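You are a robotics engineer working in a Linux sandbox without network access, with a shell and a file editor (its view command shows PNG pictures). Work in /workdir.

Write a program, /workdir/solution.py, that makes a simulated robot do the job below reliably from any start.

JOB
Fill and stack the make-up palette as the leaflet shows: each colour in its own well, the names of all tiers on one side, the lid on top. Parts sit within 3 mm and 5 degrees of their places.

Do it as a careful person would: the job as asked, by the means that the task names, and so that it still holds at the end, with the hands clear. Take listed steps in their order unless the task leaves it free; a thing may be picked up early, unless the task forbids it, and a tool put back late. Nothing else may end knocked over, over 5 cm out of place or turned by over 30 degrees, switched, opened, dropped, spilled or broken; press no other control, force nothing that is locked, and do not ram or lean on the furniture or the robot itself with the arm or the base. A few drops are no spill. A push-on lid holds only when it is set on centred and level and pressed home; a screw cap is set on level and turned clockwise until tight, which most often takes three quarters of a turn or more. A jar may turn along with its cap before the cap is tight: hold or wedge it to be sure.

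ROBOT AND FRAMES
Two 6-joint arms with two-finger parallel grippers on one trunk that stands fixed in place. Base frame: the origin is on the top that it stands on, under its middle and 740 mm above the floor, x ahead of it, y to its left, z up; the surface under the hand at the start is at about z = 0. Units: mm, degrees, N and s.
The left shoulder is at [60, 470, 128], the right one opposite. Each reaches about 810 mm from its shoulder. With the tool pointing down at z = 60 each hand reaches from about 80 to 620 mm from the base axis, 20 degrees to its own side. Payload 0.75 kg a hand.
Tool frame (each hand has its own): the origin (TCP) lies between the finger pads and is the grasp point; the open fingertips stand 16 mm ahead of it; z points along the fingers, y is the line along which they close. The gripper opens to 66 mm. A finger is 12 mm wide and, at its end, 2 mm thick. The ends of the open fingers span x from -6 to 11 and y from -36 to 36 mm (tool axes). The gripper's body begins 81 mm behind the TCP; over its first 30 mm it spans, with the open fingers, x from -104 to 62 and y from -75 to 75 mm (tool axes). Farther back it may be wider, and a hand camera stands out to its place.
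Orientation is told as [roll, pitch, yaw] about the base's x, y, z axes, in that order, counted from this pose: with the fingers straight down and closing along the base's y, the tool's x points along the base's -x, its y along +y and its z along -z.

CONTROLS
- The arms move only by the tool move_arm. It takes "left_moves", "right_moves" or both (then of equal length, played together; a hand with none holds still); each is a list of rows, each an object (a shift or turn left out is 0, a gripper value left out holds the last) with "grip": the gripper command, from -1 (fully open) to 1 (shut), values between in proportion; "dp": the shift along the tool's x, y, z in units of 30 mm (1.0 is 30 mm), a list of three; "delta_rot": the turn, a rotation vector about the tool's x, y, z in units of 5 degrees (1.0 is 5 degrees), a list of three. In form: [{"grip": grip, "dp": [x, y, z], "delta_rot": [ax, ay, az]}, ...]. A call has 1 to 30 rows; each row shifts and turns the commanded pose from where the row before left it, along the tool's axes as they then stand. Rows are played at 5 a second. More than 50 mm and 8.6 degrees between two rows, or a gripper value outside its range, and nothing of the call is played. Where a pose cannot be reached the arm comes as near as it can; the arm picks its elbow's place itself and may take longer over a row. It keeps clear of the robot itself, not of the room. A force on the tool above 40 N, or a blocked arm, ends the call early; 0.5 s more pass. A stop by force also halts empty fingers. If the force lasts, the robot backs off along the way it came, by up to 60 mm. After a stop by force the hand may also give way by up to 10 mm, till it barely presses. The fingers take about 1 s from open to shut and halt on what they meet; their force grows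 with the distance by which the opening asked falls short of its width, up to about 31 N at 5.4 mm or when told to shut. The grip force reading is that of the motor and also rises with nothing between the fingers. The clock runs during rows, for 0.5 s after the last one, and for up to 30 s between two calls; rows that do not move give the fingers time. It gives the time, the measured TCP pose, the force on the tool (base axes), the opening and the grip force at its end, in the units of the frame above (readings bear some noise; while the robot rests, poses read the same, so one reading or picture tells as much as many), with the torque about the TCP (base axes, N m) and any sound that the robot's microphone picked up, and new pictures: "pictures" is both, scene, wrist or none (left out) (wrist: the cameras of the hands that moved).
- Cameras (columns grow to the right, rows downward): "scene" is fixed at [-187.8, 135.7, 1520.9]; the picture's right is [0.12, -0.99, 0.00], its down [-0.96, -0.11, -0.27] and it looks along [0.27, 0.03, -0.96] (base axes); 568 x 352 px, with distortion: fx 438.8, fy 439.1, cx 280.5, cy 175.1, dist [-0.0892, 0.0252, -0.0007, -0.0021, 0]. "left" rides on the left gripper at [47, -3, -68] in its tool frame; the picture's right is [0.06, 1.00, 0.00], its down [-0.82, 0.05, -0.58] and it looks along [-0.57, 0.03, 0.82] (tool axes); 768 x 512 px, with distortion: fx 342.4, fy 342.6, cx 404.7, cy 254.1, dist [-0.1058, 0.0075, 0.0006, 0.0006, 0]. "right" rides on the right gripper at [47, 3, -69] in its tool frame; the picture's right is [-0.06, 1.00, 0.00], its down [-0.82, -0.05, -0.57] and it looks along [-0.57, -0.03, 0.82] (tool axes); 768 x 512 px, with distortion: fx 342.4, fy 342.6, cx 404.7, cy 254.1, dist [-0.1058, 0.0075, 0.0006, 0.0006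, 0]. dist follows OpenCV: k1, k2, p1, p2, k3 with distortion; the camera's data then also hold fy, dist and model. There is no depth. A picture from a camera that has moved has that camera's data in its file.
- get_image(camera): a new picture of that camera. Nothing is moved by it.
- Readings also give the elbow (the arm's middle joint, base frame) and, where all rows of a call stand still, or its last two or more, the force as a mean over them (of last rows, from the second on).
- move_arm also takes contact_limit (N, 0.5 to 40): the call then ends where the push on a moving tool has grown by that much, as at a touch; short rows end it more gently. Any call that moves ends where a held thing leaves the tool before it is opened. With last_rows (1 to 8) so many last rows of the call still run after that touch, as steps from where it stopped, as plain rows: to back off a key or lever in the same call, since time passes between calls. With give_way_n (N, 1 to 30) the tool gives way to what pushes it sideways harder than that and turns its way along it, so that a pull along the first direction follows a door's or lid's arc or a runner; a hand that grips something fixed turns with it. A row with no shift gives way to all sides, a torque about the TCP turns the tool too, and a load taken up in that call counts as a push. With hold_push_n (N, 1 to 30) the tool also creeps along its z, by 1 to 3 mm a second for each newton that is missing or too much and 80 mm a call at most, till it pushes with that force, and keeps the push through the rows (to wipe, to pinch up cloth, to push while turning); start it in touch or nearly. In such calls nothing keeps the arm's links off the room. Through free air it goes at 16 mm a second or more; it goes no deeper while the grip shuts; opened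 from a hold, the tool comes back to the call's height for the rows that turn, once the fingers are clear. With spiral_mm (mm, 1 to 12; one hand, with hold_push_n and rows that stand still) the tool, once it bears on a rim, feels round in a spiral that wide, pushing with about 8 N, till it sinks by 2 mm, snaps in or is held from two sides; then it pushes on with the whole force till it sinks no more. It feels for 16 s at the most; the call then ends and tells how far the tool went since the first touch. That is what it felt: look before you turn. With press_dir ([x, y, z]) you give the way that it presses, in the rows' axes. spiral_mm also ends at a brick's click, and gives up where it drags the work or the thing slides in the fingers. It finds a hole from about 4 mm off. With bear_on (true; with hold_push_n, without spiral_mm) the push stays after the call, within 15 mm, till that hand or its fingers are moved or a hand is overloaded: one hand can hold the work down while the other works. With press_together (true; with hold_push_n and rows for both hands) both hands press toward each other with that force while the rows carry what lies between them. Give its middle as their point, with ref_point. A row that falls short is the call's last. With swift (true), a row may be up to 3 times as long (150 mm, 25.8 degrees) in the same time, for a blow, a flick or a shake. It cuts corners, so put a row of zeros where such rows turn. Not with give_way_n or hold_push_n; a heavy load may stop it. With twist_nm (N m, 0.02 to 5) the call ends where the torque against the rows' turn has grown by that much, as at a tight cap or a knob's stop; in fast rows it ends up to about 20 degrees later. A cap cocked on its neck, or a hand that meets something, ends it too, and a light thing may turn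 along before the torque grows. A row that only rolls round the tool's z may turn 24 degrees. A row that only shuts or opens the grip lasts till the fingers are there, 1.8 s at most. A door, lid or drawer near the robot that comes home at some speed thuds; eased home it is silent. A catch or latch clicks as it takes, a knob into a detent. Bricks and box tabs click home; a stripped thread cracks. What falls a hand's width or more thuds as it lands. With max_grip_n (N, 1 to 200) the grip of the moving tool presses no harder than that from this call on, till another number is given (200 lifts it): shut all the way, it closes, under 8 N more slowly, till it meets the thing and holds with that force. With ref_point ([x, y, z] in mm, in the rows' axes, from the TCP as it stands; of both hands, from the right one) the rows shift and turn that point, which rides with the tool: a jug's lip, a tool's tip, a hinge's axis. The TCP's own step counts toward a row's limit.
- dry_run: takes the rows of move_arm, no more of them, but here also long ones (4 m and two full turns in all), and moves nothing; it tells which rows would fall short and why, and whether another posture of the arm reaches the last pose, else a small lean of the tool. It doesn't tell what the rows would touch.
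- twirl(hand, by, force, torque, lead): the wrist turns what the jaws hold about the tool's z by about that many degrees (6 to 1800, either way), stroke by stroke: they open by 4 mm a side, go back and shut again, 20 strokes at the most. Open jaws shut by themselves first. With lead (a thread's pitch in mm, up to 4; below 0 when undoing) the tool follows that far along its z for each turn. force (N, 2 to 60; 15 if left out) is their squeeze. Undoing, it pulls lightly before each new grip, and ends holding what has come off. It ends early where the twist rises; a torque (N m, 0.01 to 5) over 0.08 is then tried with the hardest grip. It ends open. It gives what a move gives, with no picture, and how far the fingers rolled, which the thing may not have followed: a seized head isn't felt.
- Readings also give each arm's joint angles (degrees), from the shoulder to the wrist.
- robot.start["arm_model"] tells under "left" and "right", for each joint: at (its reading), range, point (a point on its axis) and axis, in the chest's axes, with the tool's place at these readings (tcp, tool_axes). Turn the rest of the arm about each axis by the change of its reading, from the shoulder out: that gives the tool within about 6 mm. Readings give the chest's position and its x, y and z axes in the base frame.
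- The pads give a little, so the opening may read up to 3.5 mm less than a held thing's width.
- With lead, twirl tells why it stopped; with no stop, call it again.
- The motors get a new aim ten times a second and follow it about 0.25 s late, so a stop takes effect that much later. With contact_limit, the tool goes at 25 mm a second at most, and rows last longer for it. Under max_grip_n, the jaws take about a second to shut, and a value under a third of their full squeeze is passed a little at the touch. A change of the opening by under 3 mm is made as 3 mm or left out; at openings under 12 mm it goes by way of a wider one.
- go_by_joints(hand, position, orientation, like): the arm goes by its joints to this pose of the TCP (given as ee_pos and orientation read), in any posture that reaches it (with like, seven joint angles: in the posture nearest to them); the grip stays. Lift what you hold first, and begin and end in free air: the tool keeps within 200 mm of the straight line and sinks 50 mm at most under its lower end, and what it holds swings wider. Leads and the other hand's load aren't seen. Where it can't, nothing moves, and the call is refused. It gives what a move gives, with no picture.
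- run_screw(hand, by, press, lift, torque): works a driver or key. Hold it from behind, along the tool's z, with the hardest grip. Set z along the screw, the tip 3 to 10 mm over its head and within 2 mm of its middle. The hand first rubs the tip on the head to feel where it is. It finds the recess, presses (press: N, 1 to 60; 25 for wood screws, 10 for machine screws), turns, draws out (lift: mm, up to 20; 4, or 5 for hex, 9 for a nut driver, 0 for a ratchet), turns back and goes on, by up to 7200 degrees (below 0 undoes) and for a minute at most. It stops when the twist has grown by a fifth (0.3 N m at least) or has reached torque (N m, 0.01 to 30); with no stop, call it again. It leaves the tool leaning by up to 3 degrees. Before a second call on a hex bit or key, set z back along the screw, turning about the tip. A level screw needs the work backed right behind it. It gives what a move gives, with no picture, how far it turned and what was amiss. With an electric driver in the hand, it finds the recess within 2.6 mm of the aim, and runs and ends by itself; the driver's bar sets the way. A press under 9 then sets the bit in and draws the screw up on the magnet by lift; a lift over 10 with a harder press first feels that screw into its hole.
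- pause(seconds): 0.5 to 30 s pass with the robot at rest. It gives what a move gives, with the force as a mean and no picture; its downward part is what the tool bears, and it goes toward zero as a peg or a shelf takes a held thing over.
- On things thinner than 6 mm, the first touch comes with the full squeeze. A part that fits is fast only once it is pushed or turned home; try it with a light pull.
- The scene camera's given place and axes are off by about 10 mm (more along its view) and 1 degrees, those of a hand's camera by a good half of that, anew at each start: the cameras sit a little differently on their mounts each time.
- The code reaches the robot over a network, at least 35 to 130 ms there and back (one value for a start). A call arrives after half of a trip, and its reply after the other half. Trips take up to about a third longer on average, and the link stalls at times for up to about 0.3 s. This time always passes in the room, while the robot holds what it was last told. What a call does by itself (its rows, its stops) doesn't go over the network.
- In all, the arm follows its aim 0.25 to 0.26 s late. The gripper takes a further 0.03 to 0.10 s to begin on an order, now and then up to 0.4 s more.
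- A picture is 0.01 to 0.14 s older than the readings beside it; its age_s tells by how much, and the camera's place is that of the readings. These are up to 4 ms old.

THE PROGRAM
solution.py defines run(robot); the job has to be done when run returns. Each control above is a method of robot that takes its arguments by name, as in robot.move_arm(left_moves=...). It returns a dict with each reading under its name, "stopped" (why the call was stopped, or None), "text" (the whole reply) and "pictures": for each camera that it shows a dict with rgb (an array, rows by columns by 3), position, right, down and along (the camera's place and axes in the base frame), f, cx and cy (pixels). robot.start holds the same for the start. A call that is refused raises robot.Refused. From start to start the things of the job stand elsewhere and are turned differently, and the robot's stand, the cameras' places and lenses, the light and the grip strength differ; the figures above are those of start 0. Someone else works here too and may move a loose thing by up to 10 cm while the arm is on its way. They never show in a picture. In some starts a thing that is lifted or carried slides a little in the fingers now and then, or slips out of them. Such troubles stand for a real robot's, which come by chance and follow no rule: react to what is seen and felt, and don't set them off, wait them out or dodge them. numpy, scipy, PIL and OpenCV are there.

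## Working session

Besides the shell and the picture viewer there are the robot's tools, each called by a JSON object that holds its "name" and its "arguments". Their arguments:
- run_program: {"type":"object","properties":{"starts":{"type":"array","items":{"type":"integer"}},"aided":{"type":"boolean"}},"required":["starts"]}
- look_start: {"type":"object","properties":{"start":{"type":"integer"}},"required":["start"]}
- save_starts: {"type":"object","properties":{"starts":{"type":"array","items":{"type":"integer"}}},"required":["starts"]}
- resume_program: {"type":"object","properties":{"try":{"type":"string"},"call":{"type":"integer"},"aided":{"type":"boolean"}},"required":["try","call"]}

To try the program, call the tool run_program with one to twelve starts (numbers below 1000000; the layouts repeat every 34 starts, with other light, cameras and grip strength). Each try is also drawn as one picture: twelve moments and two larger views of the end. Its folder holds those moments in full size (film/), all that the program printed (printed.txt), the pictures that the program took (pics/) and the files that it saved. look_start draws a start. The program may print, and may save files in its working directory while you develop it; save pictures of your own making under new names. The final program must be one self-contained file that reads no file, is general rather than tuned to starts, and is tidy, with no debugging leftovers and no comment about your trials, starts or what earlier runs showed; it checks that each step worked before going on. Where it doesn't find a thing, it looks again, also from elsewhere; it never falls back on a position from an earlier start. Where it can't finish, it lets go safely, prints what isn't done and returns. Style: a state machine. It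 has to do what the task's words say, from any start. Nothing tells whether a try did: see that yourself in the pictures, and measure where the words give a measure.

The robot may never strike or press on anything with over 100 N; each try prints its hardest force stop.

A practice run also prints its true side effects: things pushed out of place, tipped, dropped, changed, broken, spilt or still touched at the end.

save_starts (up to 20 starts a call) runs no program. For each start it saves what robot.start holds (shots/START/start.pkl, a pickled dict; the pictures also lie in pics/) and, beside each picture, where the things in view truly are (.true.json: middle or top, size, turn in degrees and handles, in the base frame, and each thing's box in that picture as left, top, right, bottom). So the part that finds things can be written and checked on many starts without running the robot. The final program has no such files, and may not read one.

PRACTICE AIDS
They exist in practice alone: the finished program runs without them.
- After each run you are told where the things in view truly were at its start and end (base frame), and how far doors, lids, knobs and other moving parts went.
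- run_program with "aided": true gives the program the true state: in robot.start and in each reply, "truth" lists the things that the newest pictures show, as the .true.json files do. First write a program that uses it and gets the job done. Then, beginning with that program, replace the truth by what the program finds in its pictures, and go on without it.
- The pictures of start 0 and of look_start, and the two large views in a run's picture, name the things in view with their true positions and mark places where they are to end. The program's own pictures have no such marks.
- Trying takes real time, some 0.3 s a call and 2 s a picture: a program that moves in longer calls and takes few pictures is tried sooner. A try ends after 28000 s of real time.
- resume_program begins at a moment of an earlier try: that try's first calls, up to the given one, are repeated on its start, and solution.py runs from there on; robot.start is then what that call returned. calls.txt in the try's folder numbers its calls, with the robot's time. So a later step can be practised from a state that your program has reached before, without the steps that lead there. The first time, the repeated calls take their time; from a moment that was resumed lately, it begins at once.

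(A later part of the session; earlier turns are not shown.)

View /workdir/v/a.png

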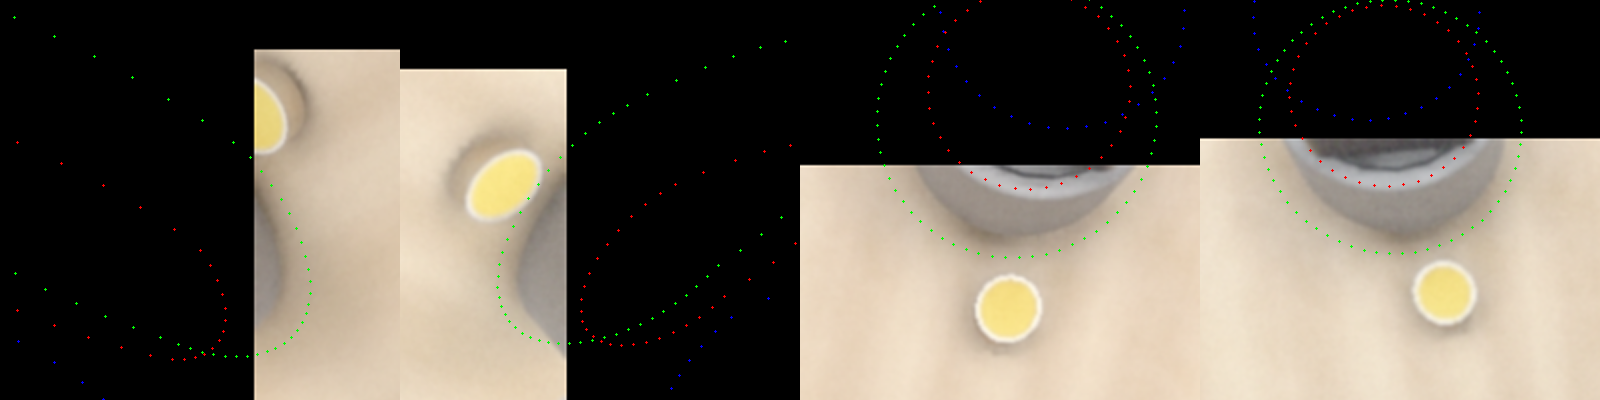

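```bash
cd /workdir; wc -l src/*.py; cat src/i_table.py
```

```text
   16 src/a_head.py
  128 src/b_geom.py
   86 src/c_parts.py
  128 src/d_view.py
  183 src/e_edges.py
  151 src/f_find.py
  108 src/g_calib.py
  136 src/h_arm.py
  193 src/i_table.py
  140 src/j_plan.py
  402 src/z_job.py
 1671 total

# --------------------------------------------------------------------------------------- the table

def upright(pose, z=None):
    """A part's pose with its tilt taken out, and at the height z if that is given."""
    x, y, middle = carry(pose, [0, 0, GRIP_HEIGHT])
    return level(x, y, middle - GRIP_HEIGHT if z is None else z, yaw_of(pose))


class Table:
    """Where the parts were last seen, which of them are in the palette, and what else stands in the way."""

    LEAN = 0.5                                  # the leaflet leans back by this much of its height

    def __init__(self, views):
        self.poses, self.seated = {}, ["base"]
        chart = Map(views, 0.0)
        covered = np.uint8((chart.votes(View.is_wood) < 0.3) & (chart.points[..., 0] > 440))
        fixed = cv2.morphologyEx(covered, cv2.MORPH_OPEN, np.ones((31, 31)))
        self.corner = chart.low
        self.open_space = cv2.distanceTransform(1 - fixed, cv2.DIST_L2, 5) * Map.CELL
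        ahead = chart.points[(fixed > 0) & (np.abs(chart.points[..., 1]) < 400), 0]
        self.front = ahead.min(initial=chart.points[..., 0].max())
        self.note_pans(views)
        for name in PALETTE:
            if name not in self.poses:
                self.find(views, name)

    @property
    def slabs(self):
        """The slabs that the palette has so far, from the bottom up."""
        return [name for name in self.seated if shape_of(name) in SLABS]

    @property
    def height(self):
        return max([pose[2, 3] + shape_of(name).size[2] for name, pose in self.poses.items()] + [BASE.size[2]])

    def seat(self, name):
        tier, place = place_of(name)
        return self.poses[tier] @ place

    def at_turn_of(self, name):
        """The table as it will be when all parts before this one are in the palette."""
        table = copy(self)
        table.poses = dict(self.poses)
        for part in list(PALETTE)[1:list(PALETTE).index(name)]:
            table.poses[part] = table.seat(part)
        return table

    def from_fixtures(self, points):
        """How far points are from the leaflet and the other things at the back, and from the robot's pole and feet."""
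        cells = (points[..., :2] - self.LEAN * points[..., 2:] * [1, 0] - self.corner) / Map.CELL
        last = np.array(self.open_space.shape[::-1]) - 1
        posts = [((0, 0), 54, 40)] + [(shoulder(hand)[:2], 105, 78) for hand in SIDE]
        gaps = [length(points[..., :2] - centre) - np.maximum(foot - 0.3 * points[..., 2], shaft) for centre, foot, shaft in posts]
        return np.min([sample(self.open_space, np.clip(cells, 0, last)), *gaps], 0)

    def may_hold(self, pose):
        """Whether a part could lie here: off the fixtures and within an arm's reach."""
        reach = min(length(pose[:2, 3] - shoulder(hand)[:2]) for hand in SIDE)
        return self.from_fixtures(pose[:3, 3]) > 0 and reach < 730 and pose[0, 3] < self.front + 120

    def from_part(self, points, name):
        shape, local = shape_of(name), carry(inv(self.poses[name]), points)
        radius = shape.size[1] / 2 if shape is ROUND else 0.0
        out = np.abs(local[..., :2]) - np.array(shape.size[:2]) / 2 + radius
        aside = length(np.maximum(out, 0)) + np.minimum(out.max(-1), 0) - radius
        return np.maximum(aside, local[..., 2] - shape.size[2])

    def clearance(self, points, ignore=()):
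        parts = [self.from_part(points, name) for name in self.poses if name not in ignore]
        return np.min([self.from_fixtures(points), *parts], 0)

    def note(self, name, pose):
        """Notes a part's pose, turned as nearly as before as its looks allow."""
        if name in self.poses:
            turn = yaw_of(self.poses[name]) - yaw_of(pose)
            pose = pose @ rot(2, turn if shape_of(name) is ROUND else 180 * np.round(turn / 180))
        self.put(name, pose)

    def put(self, name, pose):
        """Notes a part's pose; with the palette's highest slab goes all that is in the palette."""
        self.poses[name] = pose
        if name in self.seated:
            for count, slab in enumerate(self.slabs[::-1]):
                self.poses[slab] = shift(z=-count * SHOULDER) @ pose
            for part in self.seated:
                if shape_of(part) not in SLABS:
                    self.poses[part] = self.seat(part)

    def _contents(self, name, pose):
        """The shapes and poses of the parts in a tier at this pose."""
        return [(shape_of(part), pose @ place_of(part)[1]) for part in self.seated[1:] if place_of(part)[0] == name]

    def _filled(self, name):
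        return [round(place[0, 3], 1) for _, place in self._contents(name, np.eye(4))]

    def blindness(self, view, name, screens):
        """The cost of a picture for showing few of the near edges that tell a tier's place along its length."""
        pose = self.poses[name]
        points, outward = edges_in_sight(view, shape_of(name), pose, self._filled(name), [*screens, *self._contents(name, pose)])
        distances = length(carry(pose, points[np.abs(outward[:, 0]) > 0.7]) - view.camera[:3, 3])
        return 40 / (1 + ((120 / distances) ** 2).sum())

    def fit(self, views, name, pose, reach, rise=0.7, tilt=0.01, screens=()):
        """Fits a part's edges to pictures, near a pose whose height and tilt are in doubt by so much.

        Gives the pose and how well it is borne out: over a half where the part is there."""
        shape, spread = shape_of(name), np.array([reach, reach, rise, tilt, tilt, reach])
        if shape in PANS:
            return fit_face(views, shape, pose, reach, spread)
        return fit_edges(views, shape, pose, reach, spread, self._filled(name), [*screens, *self._contents(name, pose)])

    def has_colour(self, views, name, pose, screens=()):
        """Whether the pictures show a part's own colour at this pose, as far as they show the place."""
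        shape, colour = PALETTE[name]
        points = shape.outline(-4.0 if shape is APPLICATOR else -7.0, shape.size[2])
        points = carry(pose, points[np.abs(points[:, 0]) < shape.face[0] / 2])
        verdicts = []
        for view in views:
            rgb = view.colours(points, [*screens, *self._contents(name, pose)])
            if len(rgb) > 5 and shape in PANS:
                verdicts.append(name in Pan(view, shape, pose, gaps_of(view, np.median(rgb, 0))).names())
            elif len(rgb) > 5:
                verdicts.append(np.median(view.gap(rgb, colour)) < 1.8)
        return any(verdicts) or not verdicts

    def pan_in_hand(self, view, name, pose):
        """Which pan this is, judged in the hand's own shadow, where there is no glare."""
        shape, shaded = shape_of(name), copy(view)
        shaded.wood = view.wood - 0.4
        gaps = gaps_of(shaded, np.median(view.colours(carry(pose, shape.outline(-7.0, shape.size[2]))), 0))
        loose = [other for other in PALETTE if shape_of(other) is shape and other not in self.seated]
        return min(loose, key=lambda other: gaps[other] - 0.15 * (other == name))

    def sight(self, views, name, screens=()):
        """Measures a part anew; tells whether the pictures show it near where it was."""
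        pose = self.poses[name]
        if name in self.seated:
            pose, share = self.fit(views, name, upright(pose, SHOULDER * self.slabs.index(name)), 5.0, screens=screens)
        elif pose[2, 3] < RAISED:
            pose, share = self.fit(views, name, upright(pose, 0.0), 5.0, screens=screens)
        else:
            pose, share = self.fit(views, name, pose, 5.0, 4.0, 10.0, screens)
        there = share > 0.5 and (name in self.seated or self.has_colour(views, name, pose, screens))
        log('  sight', name, pose[:3, 3], round(yaw_of(pose), 1), 'moved', (inv(self.poses[name]) @ pose)[:3, 3], 'tilt', round(tilt_of(pose), 1), 'q', round(share, 2), there)
        if there:
            self.note(name, pose)
        return there

    def note_pans(self, views, but=None):
        """Notes the loose pans that the pictures show beyond doubt, each where most of them show it."""
        seen = {}
        for view in views:
            for pan in pans_in(view):
                if len(pan.names()) == 1 and pan.among_wood() and self.may_hold(pan.on_table()):
                    seen.setdefault(pan.names()[0], []).insert(0, pan.on_table())
        for name, poses in seen.items():
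            pose = min(poses, key=lambda pose: sum(min(apart(pose, other), 8) for other in poses))
            if name not in self.seated and name != but and apart(pose, self.poses.get(name, pose)) < 130:
                self.note(name, pose)

    def find(self, views, name):
        """Looks for a part anywhere in the pictures; tells whether it is there."""
        for pose in self._pans(views, name) if shape_of(name) in PANS else self._long_parts(views, name):
            if self.may_hold(pose):
                self.note(name, pose)
                log('  found', name, pose[:3, 3], round(yaw_of(pose), 1))
                return True
        return False

    def _pans(self, views, name):
        for view in views[::-1]:
            for pan in pans_in(view, self.height):
                rivals = [other for other in self.poses if other != name and pan.gaps[other] < pan.gaps[name] + 0.35]
                sight_line = np.linspace(pan.on_table()[:3, 3], pan.pose[:3, 3], 5) * [1, 1, 0]
                if name in pan.names() and all(self.from_part(sight_line, other).min() > -2 for other in rivals):
                    raised = pan.pose[2, 3] > 0.12 * length(view.camera[:3, 3] - pan.pose[:3, 3])
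                    yield pan.pose if raised else pan.on_table()

    def _long_parts(self, views, name):
        shape, stack = shape_of(name), SHOULDER * (len(self.slabs) - 1)
        twins = [pose for other, pose in self.poses.items() if other != name and PALETTE[other] == PALETTE[name]]
        for z in [stack] if name in self.seated else [0.0, stack + SHOULDER + 3]:
            for score, x, y, yaw in Map(views, z + (6 if shape is APPLICATOR else 19)).places(name, 3):
                pose = level(x, y, z, yaw)
                if score > 0.3 and all(apart(pose, twin) > 10 for twin in twins):
                    marks = carry(pose, np.outer(np.linspace(-0.4, 0.4, 5), [shape.size[0], 0, 0]))
                    near = sorted(views, key=lambda view: length(view.camera[:3, 3] - pose[:3, 3]) / (len(view.colours(marks)) + 0.1))
                    loose = z > 0 and name not in self.seated
                    pose, share = self.fit(near[:2], name, pose, 5.0, *((6.0, 5.0) if loose else ()))
                    if share > 0.5 and self.has_colour(near[:2], name, pose):
                        yield pose
```

```bash
cd /workdir; cat src/z_job.py
```

```text
# ----------------------------------------------------------------------------------------- the job

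# Tool poses of the left arm: heading and distance from its shoulder, height, spin, pitch and roll.
PARKED = (10, 260, 260, 0, 0, 0)
SURVEY = [(-25, 380, 250, 80, -20, 0), (-35, 330, 120, 50, 0, 0), (-75, 250, 240, 110, 20, 0),
          (-60, 520, 110, 100, 0, 0), (-75, 520, 260, 80, 20, -10), (-55, 580, 220, 20, -20, 0),
          (-55, 480, 110, -20, 0, 0), (-65, 580, 190, -40, -20, 5), (-45, 380, 110, -120, 0, 0),
          (-65, 580, 180, -100, 20, 10), (-35, 580, 220, -150, 20, 0), (-10, 510, 290, -150, 20, -15),
          (-10, 240, 220, -120, 20, 0), (-25, 410, 240, -40, 20, 5), (-35, 240, 250, -20, 20, 10),
          (15, 240, 220, -80, -20, 0)]
PATIENCE = 10                                   # setbacks with one part before the job is given up


def lookout(hand, heading, distance, z, spin, pitch, roll):
    side = SIDE[hand]
    position = carry(level(*shoulder(hand)[:2], 0, side * heading), [distance, 0, z])
    return tool_pose(position, side * (heading + spin), pitch, side * roll)


class Job:
    """The state machine. Each state is a method that returns the next state, or None at the end."""

    def __init__(self, robot):
        self.robot = robot
        self.arms = [Arm(robot, hand) for hand in SIDE]
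        self.arm = self.arms[0]                 # the arm at work; the other one is parked
        self.views, self.table, self.planner = [], None, None
        self.name, self.plan = "base", None
        self.held = None                        # the pose of the part in the fingers, in the tool's frame
        self.gripped = None                     # the picture that shows it so
        self.missing, self.named = set(), set()
        self.setbacks = Counter()

    def run(self):
        state = self.survey
        while state and self.setbacks[self.name] < 2 * PATIENCE:
            try:
                log(f'{state.__name__.upper()} {self.name} [call {REC.n}]')
                state = state()
            except (Blocked, self.robot.Refused) as reason:
                self.setback(f"a move ended early ({reason})")
                state = self.recover
        undone = [name for name in PALETTE if not self.table or name not in self.table.seated]
        print("Not in place: " + ", ".join(undone) if undone else "The palette is filled and closed.")

    def setback(self, what):
        self.setbacks[self.name] += 1
        if self.planner:
            self.planner.failed.append((self.name, self.arm.tool))
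        print(f"{self.name}: {what}")

    # Moves and measures that several states share.

    @property
    def shape(self):
        return shape_of(self.name)

    @property
    def width(self):
        return width_across(self.name, self.plan.turn)

    @property
    def goal(self):
        """Where the part in the fingers is to go."""
        return (self.table.seat(self.name) if self.plan.spot is None else self.plan.spot) @ rot(2, self.plan.end_turn)

    def above_goal(self, height):
        return shift(z=height) @ self.goal @ inv(self.held)

    def roomy(self, tool):
        """The tool pose nearest to this one that is well off the leaflet, the pole and the arm's foot."""
        for centre, radius in berths(self.arm.hand):
            out = tool[:2, 3] - centre
            tool = shift(*out * max(radius / length(out) - 1, 0)) @ tool
        return shift(min(self.table.front - 110 - tool[0, 3], 0)) @ tool

    def route(self, end):
        """Tool poses that lead to end above all parts, by way of places where the hand has room to turn."""
        start, poses = self.arm.tool, [end]
        turn = length(turn_of(inv(start) @ end))
        if self.table and (apart(start, end) > 25 or turn > 20):
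            above = [shift(z=max(self.table.height + 40 - pose[2, 3], 0)) @ pose for pose in (start, end)]
            detour = [self.roomy(pose) for pose in above] if apart(start, end) > 100 or turn > 20 else []
            for pose in (above[1], *detour[::-1], above[0]):
                if min(np.abs(pose - other).max() for other in (start, poses[0])) > 2:
                    poses.insert(0, pose)
        return poses

    def park(self):
        self.arm.go(*self.route(lookout(self.arm.hand, *PARKED)), opening=FULL_OPENING)

    def look_from(self, arm, tool):
        if arm is not self.arm:
            self.park()
            self.arm = arm
        return arm.go(*self.route(tool), picture=True, opening=FULL_OPENING)

    def holding(self):
        return self.width - 4 < self.arm.opening < self.width + 2

    def fingertips(self):
        """How high the lowest corner of the fingertips stands over the underside of the part that they hold."""
        corners = [(x, side * self.width / 2, TIP) for x in FINGER_EDGE[1:3, 0] for side in (-1, 1)]
        return carry(inv(self.held), corners)[:, 2].min()

    def hindrance(self, tool):
        """The cost of a tool pose with the part in the fingers."""
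        room = self.table.from_fixtures(carry(tool @ self.held, self.shape.outline())).min()
        return strain(self.arm, tool) + crowding(self.table, [tool], [self.width], [self.name])[0] + max(15 - room, 0) ** 2 / 5

    def follow_held(self, view):
        """Measures the part in the fingers anew; tells whether it can still be seated as it is held."""
        share = 1.0
        if looks_shifted(self.gripped, view, self.shape, self.held):
            held, share = fit_held(view, self.shape, self.held, self.plan.turn)
            log('  held', (inv(self.held) @ held)[:3, 3], turn_of(inv(self.held) @ held), 'slid', round(length(carry(held, self.shape.outline()) - carry(self.held, self.shape.outline())).max(), 1), 'q', round(share, 2), 'opening', self.arm.opening)
            if share > 0.35:
                self.held, self.gripped = held, view
        if share > 0.35 and self.holding() and (self.shape in SLABS or self.fingertips() > 1.5):
            return True
        self.setback("it does not sit well in the fingers")
        return False

    def let_go(self):
        self.arm.grip(min(self.width + 12, FULL_OPENING))
        self.held = None
        self.arm.rise(4, self.shape.size[2] + 2)

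    # The states.

    def survey(self):
        """Both hands look at the table from many sides, which also tells how the arms truly stand."""
        for self.arm in self.arms:
            self.arm.anchor()
            self.park()
        aside = np.array([4, -10, 10, 10, 0, 0]) * self.setbacks[self.name]
        for self.arm in self.arms:
            self.views += [self.arm.go(lookout(self.arm.hand, *row + aside), picture=True) for row in SURVEY]
            self.park()
        if not calibrate(self.arms, self.views):
            self.setback("the pictures of the table do not agree")
            return self.survey if self.setbacks[self.name] < 3 else None
        self.table = Table(self.views)
        self.planner = Planner(self.arms, self.table)
        self.missing, self.views = set(PALETTE) - set(self.table.poses), []
        log('  missing', self.missing, 'front', self.table.front)
        return self.choose

    def choose(self):
        """Takes up the next part of the leaflet, once it and the palette are known."""
        todo = [name for name in PALETTE if name not in self.table.seated]
        if not todo:
            return self.finish
        for self.name in (self.table.slabs[-1], todo[0]):
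            if self.setbacks[self.name] >= PATIENCE:
                return self.finish
            if self.name in self.missing:
                return self.search
            if self.shape.wells and self.name not in self.named:
                return self.read_name
        self.arm.anchor()
        return self.make_room if self.shape in SLABS else self.prepare

    def make_room(self):
        """Before the palette grows higher, moves away the parts that it would hem in."""
        for name in list(PALETTE)[list(PALETTE).index(self.name) + 1:]:
            if name in self.missing and self.setbacks[name] < 3:
                self.name = name
                return self.search
            if self.setbacks[name] < 3 and (plan := self.planner.to_safety(name)):
                self.name, self.plan = name, plan
                log('  safety', name, self.plan.arm.hand, 'cost', round(self.plan.cost, 1), 'spot', self.plan.spot[:2, 3])
                return self.approach
        return self.prepare

    def prepare(self):
        """Picks the arm and the grasp."""
        self.plan = self.planner.to_seat(self.name)
        log('  plan', self.plan.arm.hand, 'turn', self.plan.turn, self.plan.end_turn, 'pitch', self.plan.pitch, 'cost', round(self.plan.cost, 1), 'spot', self.plan.spot is not None and self.plan.spot[:2, 3])
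        if self.plan.cost == np.inf:
            self.setback("it cannot be gripped where it is thought to be")
            self.missing.add(self.name)
            return self.choose
        return self.approach

    def lose(self, name):
        self.setback(f"the {name} is not where it was")
        self.missing.add(name)
        return self.choose

    def search(self):
        """Looks round the place where a part was last seen, then all over the table."""
        stands, views, before = [], [], self.table.poses.get(self.name)
        if before is not None:
            for yaw in (0, 180, 90, 270):
                stands += self.planner.vantage(self.name, before[:3, 3], 150, yaw + np.array([0, -30, 30]), (0, -15))
        aside = np.array([4, -10, 10, 10, 0, 0]) * (1 + self.setbacks[self.name] % 3)
        stands += [(arm, lookout(arm.hand, *row + aside)) for arm in self.arms for row in SURVEY]
        for arm, tool in stands:
            views = views[-3:] + [self.look_from(arm, tool)]
            self.table.note_pans(views[-1:], but=self.name)
            if self.table.find(views[-1:] if self.shape in PANS else views, self.name):
                self.missing.remove(self.name)
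                if before is None or abs(wrap(yaw_of(before) - yaw_of(self.table.poses[self.name]))) > 30:
                    self.named.discard(self.name)
                return self.choose
        self.setbacks[self.name] += PATIENCE // 2
        self.setback("it is nowhere to be seen")
        return self.choose

    def read_name(self):
        """Looks at a tier's long sides till it is plain which of them bears the name."""
        sides = []
        for turn in (0, 180):
            side = self.table.poses[self.name] @ rot(2, turn) @ shift(0, -self.shape.size[1] / 2, SHOULDER / 2)
            yaws = yaw_of(side) + 90 + np.array([0, -25, 25, -45, 45])
            sides += [(turn, *stand) for stand in self.planner.vantage(self.name, side[:3, 3], 85, yaws, (-15, -5, -25))]
        strengths = {}
        for turn, arm, tool in sorted(sides, key=lambda side: side[1] is not self.arm):
            view = self.look_from(arm, tool)
            if not self.table.sight([view], self.name):
                return self.lose(self.name)
            strengths[turn] = lettering(view, self.table.poses[self.name] @ rot(2, turn))
            log('  lettering', strengths)
            if strengths[turn] > LEGIBLE:
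                break
        if not strengths:
            self.setback("its sides cannot be seen")
            return self.finish
        turn = max((0, 180), key=lambda turn: strengths.get(turn, LEGIBLE / 2))
        self.table.put(self.name, self.table.poses[self.name] @ rot(2, turn))
        self.named.add(self.name)
        return self.choose

    def approach(self):
        """Hovers over the part and makes sure that it and its neighbours lie as planned."""
        name, table, before = self.name, self.table, self.table.poses[self.name]
        target = upright(before) @ self.plan.grasp
        crowded = crowding(table, [target], [self.width + 14], [name])[0]
        hover = shift(z=HOVER) @ target
        views = [self.look_from(self.plan.arm, hover @ shift(y=45))] if before[2, 3] >= RAISED else []
        views.append(self.look_from(self.plan.arm, hover))
        table.note_pans(views, but=name)
        if not table.sight(views, name):
            return self.lose(name)
        if crowding(table, [target], [self.width + 14], [name])[0] > crowded + 3:
            self.setback("its neighbours have moved")
            return self.choose
        return self.grasp

    def grasp(self):
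        """Takes a last look from just above the part, goes down and grips it."""
        arm, name, table = self.arm, self.name, self.table
        above = shift(z=24) @ upright(table.poses[name]) @ self.plan.grasp
        if not table.sight([arm.go(above, picture=True, opening=min(self.width + 16, FULL_OPENING))], name):
            return self.lose(name)
        pose = table.poses[name]
        target = upright(pose) @ self.plan.grasp
        arm.go(target)
        for _ in range(2):
            if abs(arm.tool[2, 3] - target[2, 3]) > 1.8:
                arm.go(shift(z=0.25 * (arm.tool[2, 3] - target[2, 3])) @ target)
        log('  at grasp', arm.tool[:3, 3] - target[:3, 3])
        if arm.tool[2, 3] < target[2, 3] + 5:
            view = arm.grip(0, self.shape.force, picture=True)
            centred = view.tool @ shift(y=-carry(inv(view.tool), pose[:3, 3])[1]) @ inv(view.tool) @ pose
            pose, share = table.fit([view], name, centred, 4.0, 0.7, 1.0 + tilt_of(pose))
            self.held, self.gripped = inv(view.tool) @ pose, view
            log('  gripped', arm.opening, (self.plan.grasp @ self.held)[:3, 3], turn_of(self.plan.grasp @ self.held), 'q', round(share, 2), 'tips', round(self.fingertips(), 1))
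            if self.holding() and share > 0.35:
                table.poses[name] = pose
                return self.inspect
        self.setback("the fingers did not get it")
        self.let_go()
        return self.choose

    def inspect(self):
        """Makes sure that the fingers have the right part, and have it at the right height."""
        name, table, pose = self.name, self.table, self.table.poses[self.name]
        other = table.pan_in_hand(self.arm.view, name, pose) if self.shape in PANS else name
        if other != name:
            self.let_go()
            table.poses[other] = pose
            self.missing.discard(other)
            return self.lose(name)
        if pose[2, 3] < RAISED and not 2.5 < self.fingertips() < min(self.shape.size[2] - 3, 10) and self.setbacks[name] % 3 < 2:
            self.setback("the fingers are not at the right height")
            self.let_go()
            return self.grasp
        return self.lift

    def lift(self):
        """Lifts the part and takes it over its goal."""
        self.arm.rise(4, 30)
        if self.plan.spot is not None:
            self.arm.go(*self.route(self.above_goal(30)))
            return self.lower
        return self.align

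    def align(self):
        """Measures the palette and the part in the fingers in the same picture."""
        arm, hover, below = self.arm, self.above_goal(32), self.table.slabs[-1]
        across, beside = hover[:3, 1], (self.width + 66) / 2
        stands = []
        for ahead, aside in itertools.product((-50, 0, 40, 80), (0, -beside, beside)):
            tool = shift(*ahead * np.cross([0, 0, 1], across) + aside * across) @ hover
            blindness = self.table.blindness(arm.view.moved_to(tool), below, [(self.shape, tool @ self.held)])
            stands.append((blindness + self.hindrance(tool) + apart(tool, hover) / 30, tool))
        log('  stands', np.array([c for c, _ in stands]).round(1))
        for _, tool in sorted(stands, key=lambda stand: stand[0])[:3]:
            view = arm.go(*self.route(tool), picture=True)
            if not self.follow_held(view):
                return self.put_back
            if self.table.sight([view], below, [(self.shape, view.tool @ self.held)]):
                return self.lower
        self.lose(below)
        return self.put_back

    def lower(self):
        """Lines the part up just above its goal, then sets it straight down."""
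        arm, outline, seating = self.arm, self.shape.outline(), self.plan.spot is None
        arm.go(self.above_goal(32))
        view = arm.go(self.above_goal(13), picture=seating)
        if seating and not self.follow_held(view):
            return self.put_back
        for height in (11, 10, 9, 8):
            miss = length((carry(arm.tool @ self.held, outline) - carry(self.goal, outline))[:, :2]).max()
            log('  at', height, 'miss', round(miss, 2), arm.tool[:3, 3] - self.above_goal(0)[:3, 3])
            if miss < (3.0 if not seating else 1.5 if self.shape in SLABS else 1.0):
                break
            arm.go(self.above_goal(height))
        depth = DEPTH if seating and self.shape not in SLABS else 0.0
        rest, home = max(depth - self.fingertips(), 0.0), self.above_goal(0)[2, 3]
        with suppress(Blocked):
            for push in (0.5, 3.0, 6.0):
                arm.go(self.above_goal(rest - push), contact_limit=25)
                log('  down', arm.tool[:3, 3] - self.above_goal(0)[:3, 3], 'tips', round(self.fingertips(), 1), 'F', arm.reply[arm.hand + '_contact_force'])
                if arm.tool[2, 3] < home + rest + 1.2:
                    break
        if arm.tool[2, 3] > home + 3.6 and self.setbacks[self.name] % 3 < 2:
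            self.setback("it does not go down")
            return self.lift
        return self.release

    def put_back(self):
        """Returns the part to where it was taken from or, if that was not the bare table, to a free spot."""
        self.arm.grip(0, self.shape.force)
        if not self.holding():
            return self.recover
        spot = upright(self.table.poses[self.name])
        if spot[2, 3] >= RAISED:
            spots = [free @ rot(2, turn) for free in self.planner.free_spots(self.name, 6) for turn in range(0, 360, self.shape.step)]
            spot = min(spots, key=lambda free: self.hindrance(free @ inv(self.held)), default=spot)
        self.plan.spot, self.plan.end_turn = spot, 0
        return self.lift

    def release(self):
        self.table.poses[self.name] = self.goal
        self.let_go()
        return self.check if self.plan.spot is None else self.choose

    def check(self):
        """Looks whether the part sits down in its place."""
        name, table = self.name, self.table
        view = self.arm.rise(32, picture=True, opening=FULL_OPENING)
        if self.shape not in SLABS:
            table.sight([view], table.slabs[-1], [(self.shape, self.goal)])
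        pose, share = table.fit([view], name, self.goal, 4.0, *((3.0, 2.0) if self.shape in SLABS else (0.8, 6.0 if self.shape in PANS else 2.0)))
        top = self.shape.outline(z=self.shape.size[2])
        miss = carry(pose, top) - carry(self.goal, top)
        aside, high = length(miss[:, :2].mean(0)), miss[:, 2].max()
        log('  check', miss.mean(0), 'tilt', round(tilt_of(pose), 1), 'high', round(high, 1), 'q', round(share, 2), _true(self))
        if share > 0.5 and high < 2.8 and aside < (4.0 if self.shape in SLABS else 2.4):
            table.seated.append(name)
            table.put(table.slabs[-1], upright(pose) if self.shape in SLABS else table.poses[table.slabs[-1]])
        else:
            self.setback("it does not sit in its place")
            table.poses[name] = shift(z=2.0) @ (pose if share > 0.5 else self.goal)
        return self.choose

    def recover(self):
        """Goes on after a move that ended early, or after the part has left the fingers."""
        if not self.table:
            return self.survey if self.setbacks[self.name] < 3 else None
        if self.held is not None:
            self.arm.grip(0, self.shape.force)
            log('  opening', self.arm.opening)
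            if self.holding():
                return self.put_back
            self.table.poses[self.name] = upright(self.arm.tool @ self.held, 0.0)
            self.held = None
            self.lose(self.name)
        self.arm.rise(4, 40)
        return self.choose

    def finish(self):
        self.park()


def run(robot):
    Job(robot).run()
```

```bash
cd /workdir; cat src/j_plan.py src/c_parts.py
```

```text
# ---------------------------------------------------------------------------------------- planning

PAD = np.array([3.5, 0.0, 13.0])                # the spot between the fingertips that grips (tool frame)
PITCHES = (0, -10, 10, -20, 20, -28, 28, -35, 35)
HOVER = 50.0
RELAY_COST = 6.0
TOUCHING = 12.0

# Points of the gripper's +y half when it is shut: x, y, z, whether they open with it, and the room they want.
GRIPPER = np.array([(x, y, z, opens, room) for xs, ys, z, opens, room in [
    ((-1.3, 3.7, 8.7), (0, 2), 16, 1, 4), ((-5, 11), (5,), 6, 1, 4), ((-10, 14), (12,), -8, 1, 5),
    ((-19, 19), (22,), -32, 1, 8), ((-20, 30), (30, 50), -41, 1, 8), ((40, 62), (0, 20), -58, 0, 10),
    ((-104, -50, 0, 62), (0, 40, 75), -81, 0, 20), ((-104, 62), (0, 75), -125, 0, 20),
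    ((-45, 45), (0, 45), -200, 0, 20)] for x in xs for y in ys], float)


def grasp_at(turn, pitch):
    """The tool's pose in the frame of a part that it grips."""
    return tool_pose((0, 0, GRIP_HEIGHT + abs(pitch) / 30), turn, pitch) @ shift(*-PAD)


def width_across(name, turn):
    shape = shape_of(name)
    return shape.size[0] if shape is BLUSH and turn % 180 else shape.size[1]


def strain(arm, tool):
    """The cost of a tool pose to the arm; it is infinite beyond the joints' ranges."""
    joints = arm.joints_for(tool)
    room, stretch = in_range(joints), max(48 - joints[2], 0)
    return max(14 - room, 0) ** 2 / 20 + (stretch / 12) ** 2 if room > 0 else np.inf


def crowding(table, tools, openings, ignore=()):
    """The cost of tool poses for coming near other things; it is TOUCHING where they touch."""
    half = GRIPPER[:, :3] + np.multiply.outer(np.array(openings) / 2, GRIPPER[:, 3:4] * [0, 1, 0])
    points = np.array([carry(tool, np.vstack([own, own * [1, -1, 1]])) for tool, own in zip(tools, half)])
    room = (table.clearance(points, ignore) / np.tile(GRIPPER[:, 4], 2)).min(1)
    return TOUCHING * np.maximum(1 - room, 0) ** 2


@dataclass
class Plan:
    """How a part is moved: the arm, its grasp, and the part's turn on its seat or on a free spot."""
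    cost: float
    arm: Arm
    turn: int
    pitch: int
    end_turn: int
    spot: np.ndarray = None

    @property
    def grasp(self):
        return grasp_at(self.turn, self.pitch)


class Planner:
    def __init__(self, arms, table):
        self.arms, self.table = arms, table
        self.failed = []                        # the parts and tool poses of all setbacks

    def bad_luck(self, name, tool):
        """The cost of a tool pose for being like one that has failed with this part."""
        return sum(5 * (part == name and apart(tool, other) < 15 and length(turn_of(inv(tool) @ other)) < 25)
                   for part, other in self.failed)

    def holds(self, name, pose, ignore):
        """For each way of holding a part (arm, pitch, turn), the least cost of doing so at a pose, and the turn."""
        shape = shape_of(name)
        ways = list(itertools.product(PITCHES, range(0, 360, shape.step)))
        tools = [pose @ grasp_at(turn, pitch) for pitch, turn in ways]
        openings = [min(width_across(name, turn) + 14, FULL_OPENING) for _, turn in ways]
        best = {}
        for (pitch, turn), tool, cost in zip(ways, tools, crowding(self.table, tools, openings, ignore)):
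            cost += (pitch / 13) ** 2 + (width_across(name, turn) > shape.size[1]) if cost < TOUCHING else np.inf
            cost += self.bad_luck(name, tool)
            for arm in self.arms:
                total = cost + max(strain(arm, tool), strain(arm, shift(z=HOVER) @ tool))
                hold = arm, pitch, turn % shape.symmetry
                best[hold] = min(best.get(hold, (np.inf, 0)), (total, turn))
        return best

    @staticmethod
    def join(start, end, spot=None):
        """The best plan for the holds at two places."""
        hold = min(start, key=lambda hold: start[hold][0] + end[hold][0])
        return Plan(start[hold][0] + end[hold][0], hold[0], start[hold][1], hold[1], end[hold][1] - start[hold][1], spot)

    def free_spots(self, name, count):
        """Poses on the bare table that both arms reach, the handiest first."""
        shape = shape_of(name)
        spots = [level(x, y, 0, yaw) for x in range(120, 440, 20) for y in range(-140, 141, 20)
                 for yaw in range(0, 180, 180 if shape is ROUND else 30)]
        outlines = np.array([carry(spot, shape.outline(z=1.0)[::2]) for spot in spots])
        room = self.table.clearance(outlines, [name]).min(1)
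        reach = np.max([length(outlines[..., :2] - shoulder(hand)[:2]).max(1) for hand in SIDE], 0)
        chosen = []
        for k in np.argsort(reach + 4 * np.maximum(40 - room, 0)):
            if room[k] > 16 and all(apart(spots[k], other) > 50 or abs(yaw_of(spots[k]) - yaw_of(other)) > 40 for other in chosen):
                chosen.append(spots[k])
                if len(chosen) == count:
                    break
        return chosen

    def to_seat(self, name):
        """The plan that takes a part to its seat, or first to a free spot where it can be gripped anew."""
        start = self.holds(name, upright(self.table.poses[name]), [name])
        end = self.holds(name, self.table.seat(name), [name, place_of(name)[0]])
        plans = [self.join(start, end)]
        if plans[0].cost > RELAY_COST:
            for spot in self.free_spots(name, 6):
                between_them = self.holds(name, spot, [name])
                plans.append(self.join(start, between_them, spot))
                plans[-1].cost += self.join(between_them, end).cost + RELAY_COST
        return min(plans, key=lambda plan: plan.cost)

    def to_safety(self, name):
        """The plan that takes a part to a free spot before the growing palette hems it in; None if there is no need."""
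        def cost_at_its_turn(pose):
            return min(later.holds(name, pose, [name]).values())[0]

        later, pose = Planner(self.arms, self.table.at_turn_of(name)), upright(self.table.poses[name])
        cost = cost_at_its_turn(pose)
        if cost < RELAY_COST:
            return None
        start, plans = self.holds(name, pose, [name]), []
        for spot in self.free_spots(name, 10):
            plans.append(self.join(start, self.holds(name, spot, [name]), spot))
            plans[-1].cost += cost_at_its_turn(spot) + RELAY_COST / 2
        return min((plan for plan in plans if plan.cost < cost), key=lambda plan: plan.cost, default=None)

    def vantage(self, name, point, distance, yaws, pitches):
        """The best arm and tool pose to show a point between the open fingers, in a list that is empty if there is none."""
        ways = list(itertools.product(yaws, pitches))
        tools = [tool_pose(point, yaw, pitch) @ shift(0.5 * distance, 0, -0.87 * distance - TIP) for yaw, pitch in ways]
        costs = crowding(self.table, [shift(z=-15) @ tool for tool in tools], [FULL_OPENING] * len(tools))
        found = [(cost + strain(arm, tool) + k / 100, arm, tool) for k, (tool, cost) in enumerate(zip(tools, costs)) for arm in self.arms]
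        found = sorted((entry for entry in found if entry[0] < TOUCHING), key=lambda entry: entry[0] + self.bad_luck(name, entry[2]))
        return [(arm, tool) for _, arm, tool in found[:1]]

# ------------------------------------------------------------------------------------------- parts

@lru_cache(maxsize=None)
def ring(a, b, radius, z, centre=0.0, step=4.0):
    """Points round a rounded rectangle of half sizes a and b, with their outward normals."""
    points, normals = [], []
    for k in range(4):
        along, out = (b, a) if k % 2 == 0 else (a, b)
        quarter = rot(2, 90 * k)
        for t in np.linspace(-1, 1, 2 * int(np.ceil((along - radius) / step)) + 1)[1::2]:
            points.append(carry(quarter, [out, t * (along - radius), z]))
            normals.append(quarter[:3, 0])
        for t in np.linspace(0, 90, 2 * int(1.6 * radius / step) + 1)[1::2]:
            normals.append((quarter @ rot(2, t))[:3, 0])
            points.append(carry(quarter, [out - radius, along - radius, z]) + radius * normals[-1])
    return np.array(points) + [centre, 0, 0], np.array(normals)


@dataclass(frozen=True)
class Shape:
    size: tuple                 # length, width, height
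    face: tuple                 # length and width of the coloured top face
    step: int                   # the turn from one way of gripping it to the next
    symmetry: int               # the turn after which it is right in its place again
    force: float                # how hard it is gripped, in N
    wells: tuple = ()           # middles of its wells along x
    well: tuple = ()            # half length, half width and corner radius of a well's mouth

    def outline(self, margin=0.0, z=0.0):
        a, b = np.array(self.size[:2]) / 2 + margin
        return ring(a, b, b if self is ROUND else max(margin, 1.0), z)[0]


ROUND = Shape((27.0, 27.0, 11.0), (24.8, 24.8), 15, 15, 12.0)
BLUSH = Shape((48.0, 30.0, 11.0), (46.0, 28.0), 90, 180, 12.0)
APPLICATOR = Shape((80.0, 11.7, 10.0), (45.6, 11.2), 180, 180, 12.0)
BASE = Shape((200.0, 54.0, 21.0), (194.0, 48.0), 180, 180, 20.0, (-60.0, 0.0, 60.0), (24.5, 15.5, 1.5))
EYES = Shape((200.0, 54.0, 21.0), (194.0, 48.0), 180, 360, 20.0, (-73.0, -36.5, 0.0, 36.5, 73.0), (14.0, 14.0, 14.0))
TOOLS = Shape((200.0, 54.0, 21.0), (194.0, 48.0), 180, 360, 20.0, (-47.0, 47.0), (40.6, 6.6, 1.5))
LID = Shape((200.0, 54.0, 17.0), (200.0, 54.0), 180, 180, 20.0)
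PANS, SLABS = (ROUND, BLUSH), (BASE, EYES, TOOLS, LID)
SHOULDER = 16.0                                 # height of a tier's ledge and of its wells' floors
DEPTH = 5.0                                     # depth of a well
CHAMFER = 0.8
GRIP_HEIGHT = 8.3                               # how far above its underside a part is gripped
RAISED = 3.0                                    # a part higher than this lies on another

# The parts in the leaflet's order; a tier's wells are filled from the left, facing its name.
# Colours are logarithms relative to the table: brightness, red over green, green over blue.
# The glossy parts range from one colour in the shade to another in glare.
PALETTE = {
    "base": (BASE, ((-1.5, -0.16, -0.37), (-0.4, -0.17, -0.35))),
    "pink blush": (BLUSH, (0.14, 0.25, -0.44)),
    "beige blush": (BLUSH, (0.13, 0.01, -0.10)),
    "orange blush": (BLUSH, (-0.17, 0.46, 0.00)),
    "pink tier": (EYES, ((-0.2, 0.13, -0.26), (0.3, -0.02, -0.27))),
    "cream pan": (ROUND, (0.35, -0.15, -0.18)),
    "yellow pan": (ROUND, (-0.13, 0.01, 0.81)),
    "orange pan": (ROUND, (-0.28, 0.42, 0.44)),
    "red pan": (ROUND, (-0.61, 0.98, -0.42)),
    "brown pan": (ROUND, (-0.68, 0.17, -0.09)),
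    "teal tier": (EYES, ((-0.25, -0.49, -0.29), (0.2, -0.41, -0.29))),
    "silver pan": (ROUND, ((0.05, -0.17, -0.33), (0.7, -0.17, -0.33))),
    "green pan": (ROUND, (-0.35, -0.78, 0.26)),
    "blue pan": (ROUND, (-0.26, -0.66, -0.89)),
    "purple pan": (ROUND, (-0.21, 0.35, -1.04)),
    "black pan": (ROUND, (-0.93, -0.16, -0.34)),
    "white tier": (TOOLS, ((0.2, -0.14, -0.24), (0.5, -0.2, -0.29))),
    "first applicator": (APPLICATOR, ((-1.15, -0.14, -0.33), (-0.25, -0.11, -0.28))),
    "second applicator": (APPLICATOR, ((-1.15, -0.14, -0.33), (-0.25, -0.11, -0.28))),
    "lid": (LID, ((-0.4, 0.28, -0.85), (0.13, 0.0, -0.53))),
}
SPONGE = (0.07, 0.26, -0.41)                    # the colour of an applicator's tips


def shape_of(name):
    return PALETTE[name][0]


def place_of(name):
    """The tier that a part goes on, and the part's pose on it."""
    before = list(PALETTE)[:list(PALETTE).index(name)]
    tier = [other for other in before if shape_of(other) in SLABS][-1]
    along = 0.0 if shape_of(name) in SLABS else shape_of(tier).wells[len(before) - before.index(tier) - 1]
    return tier, shift(along, 0, SHOULDER)
```

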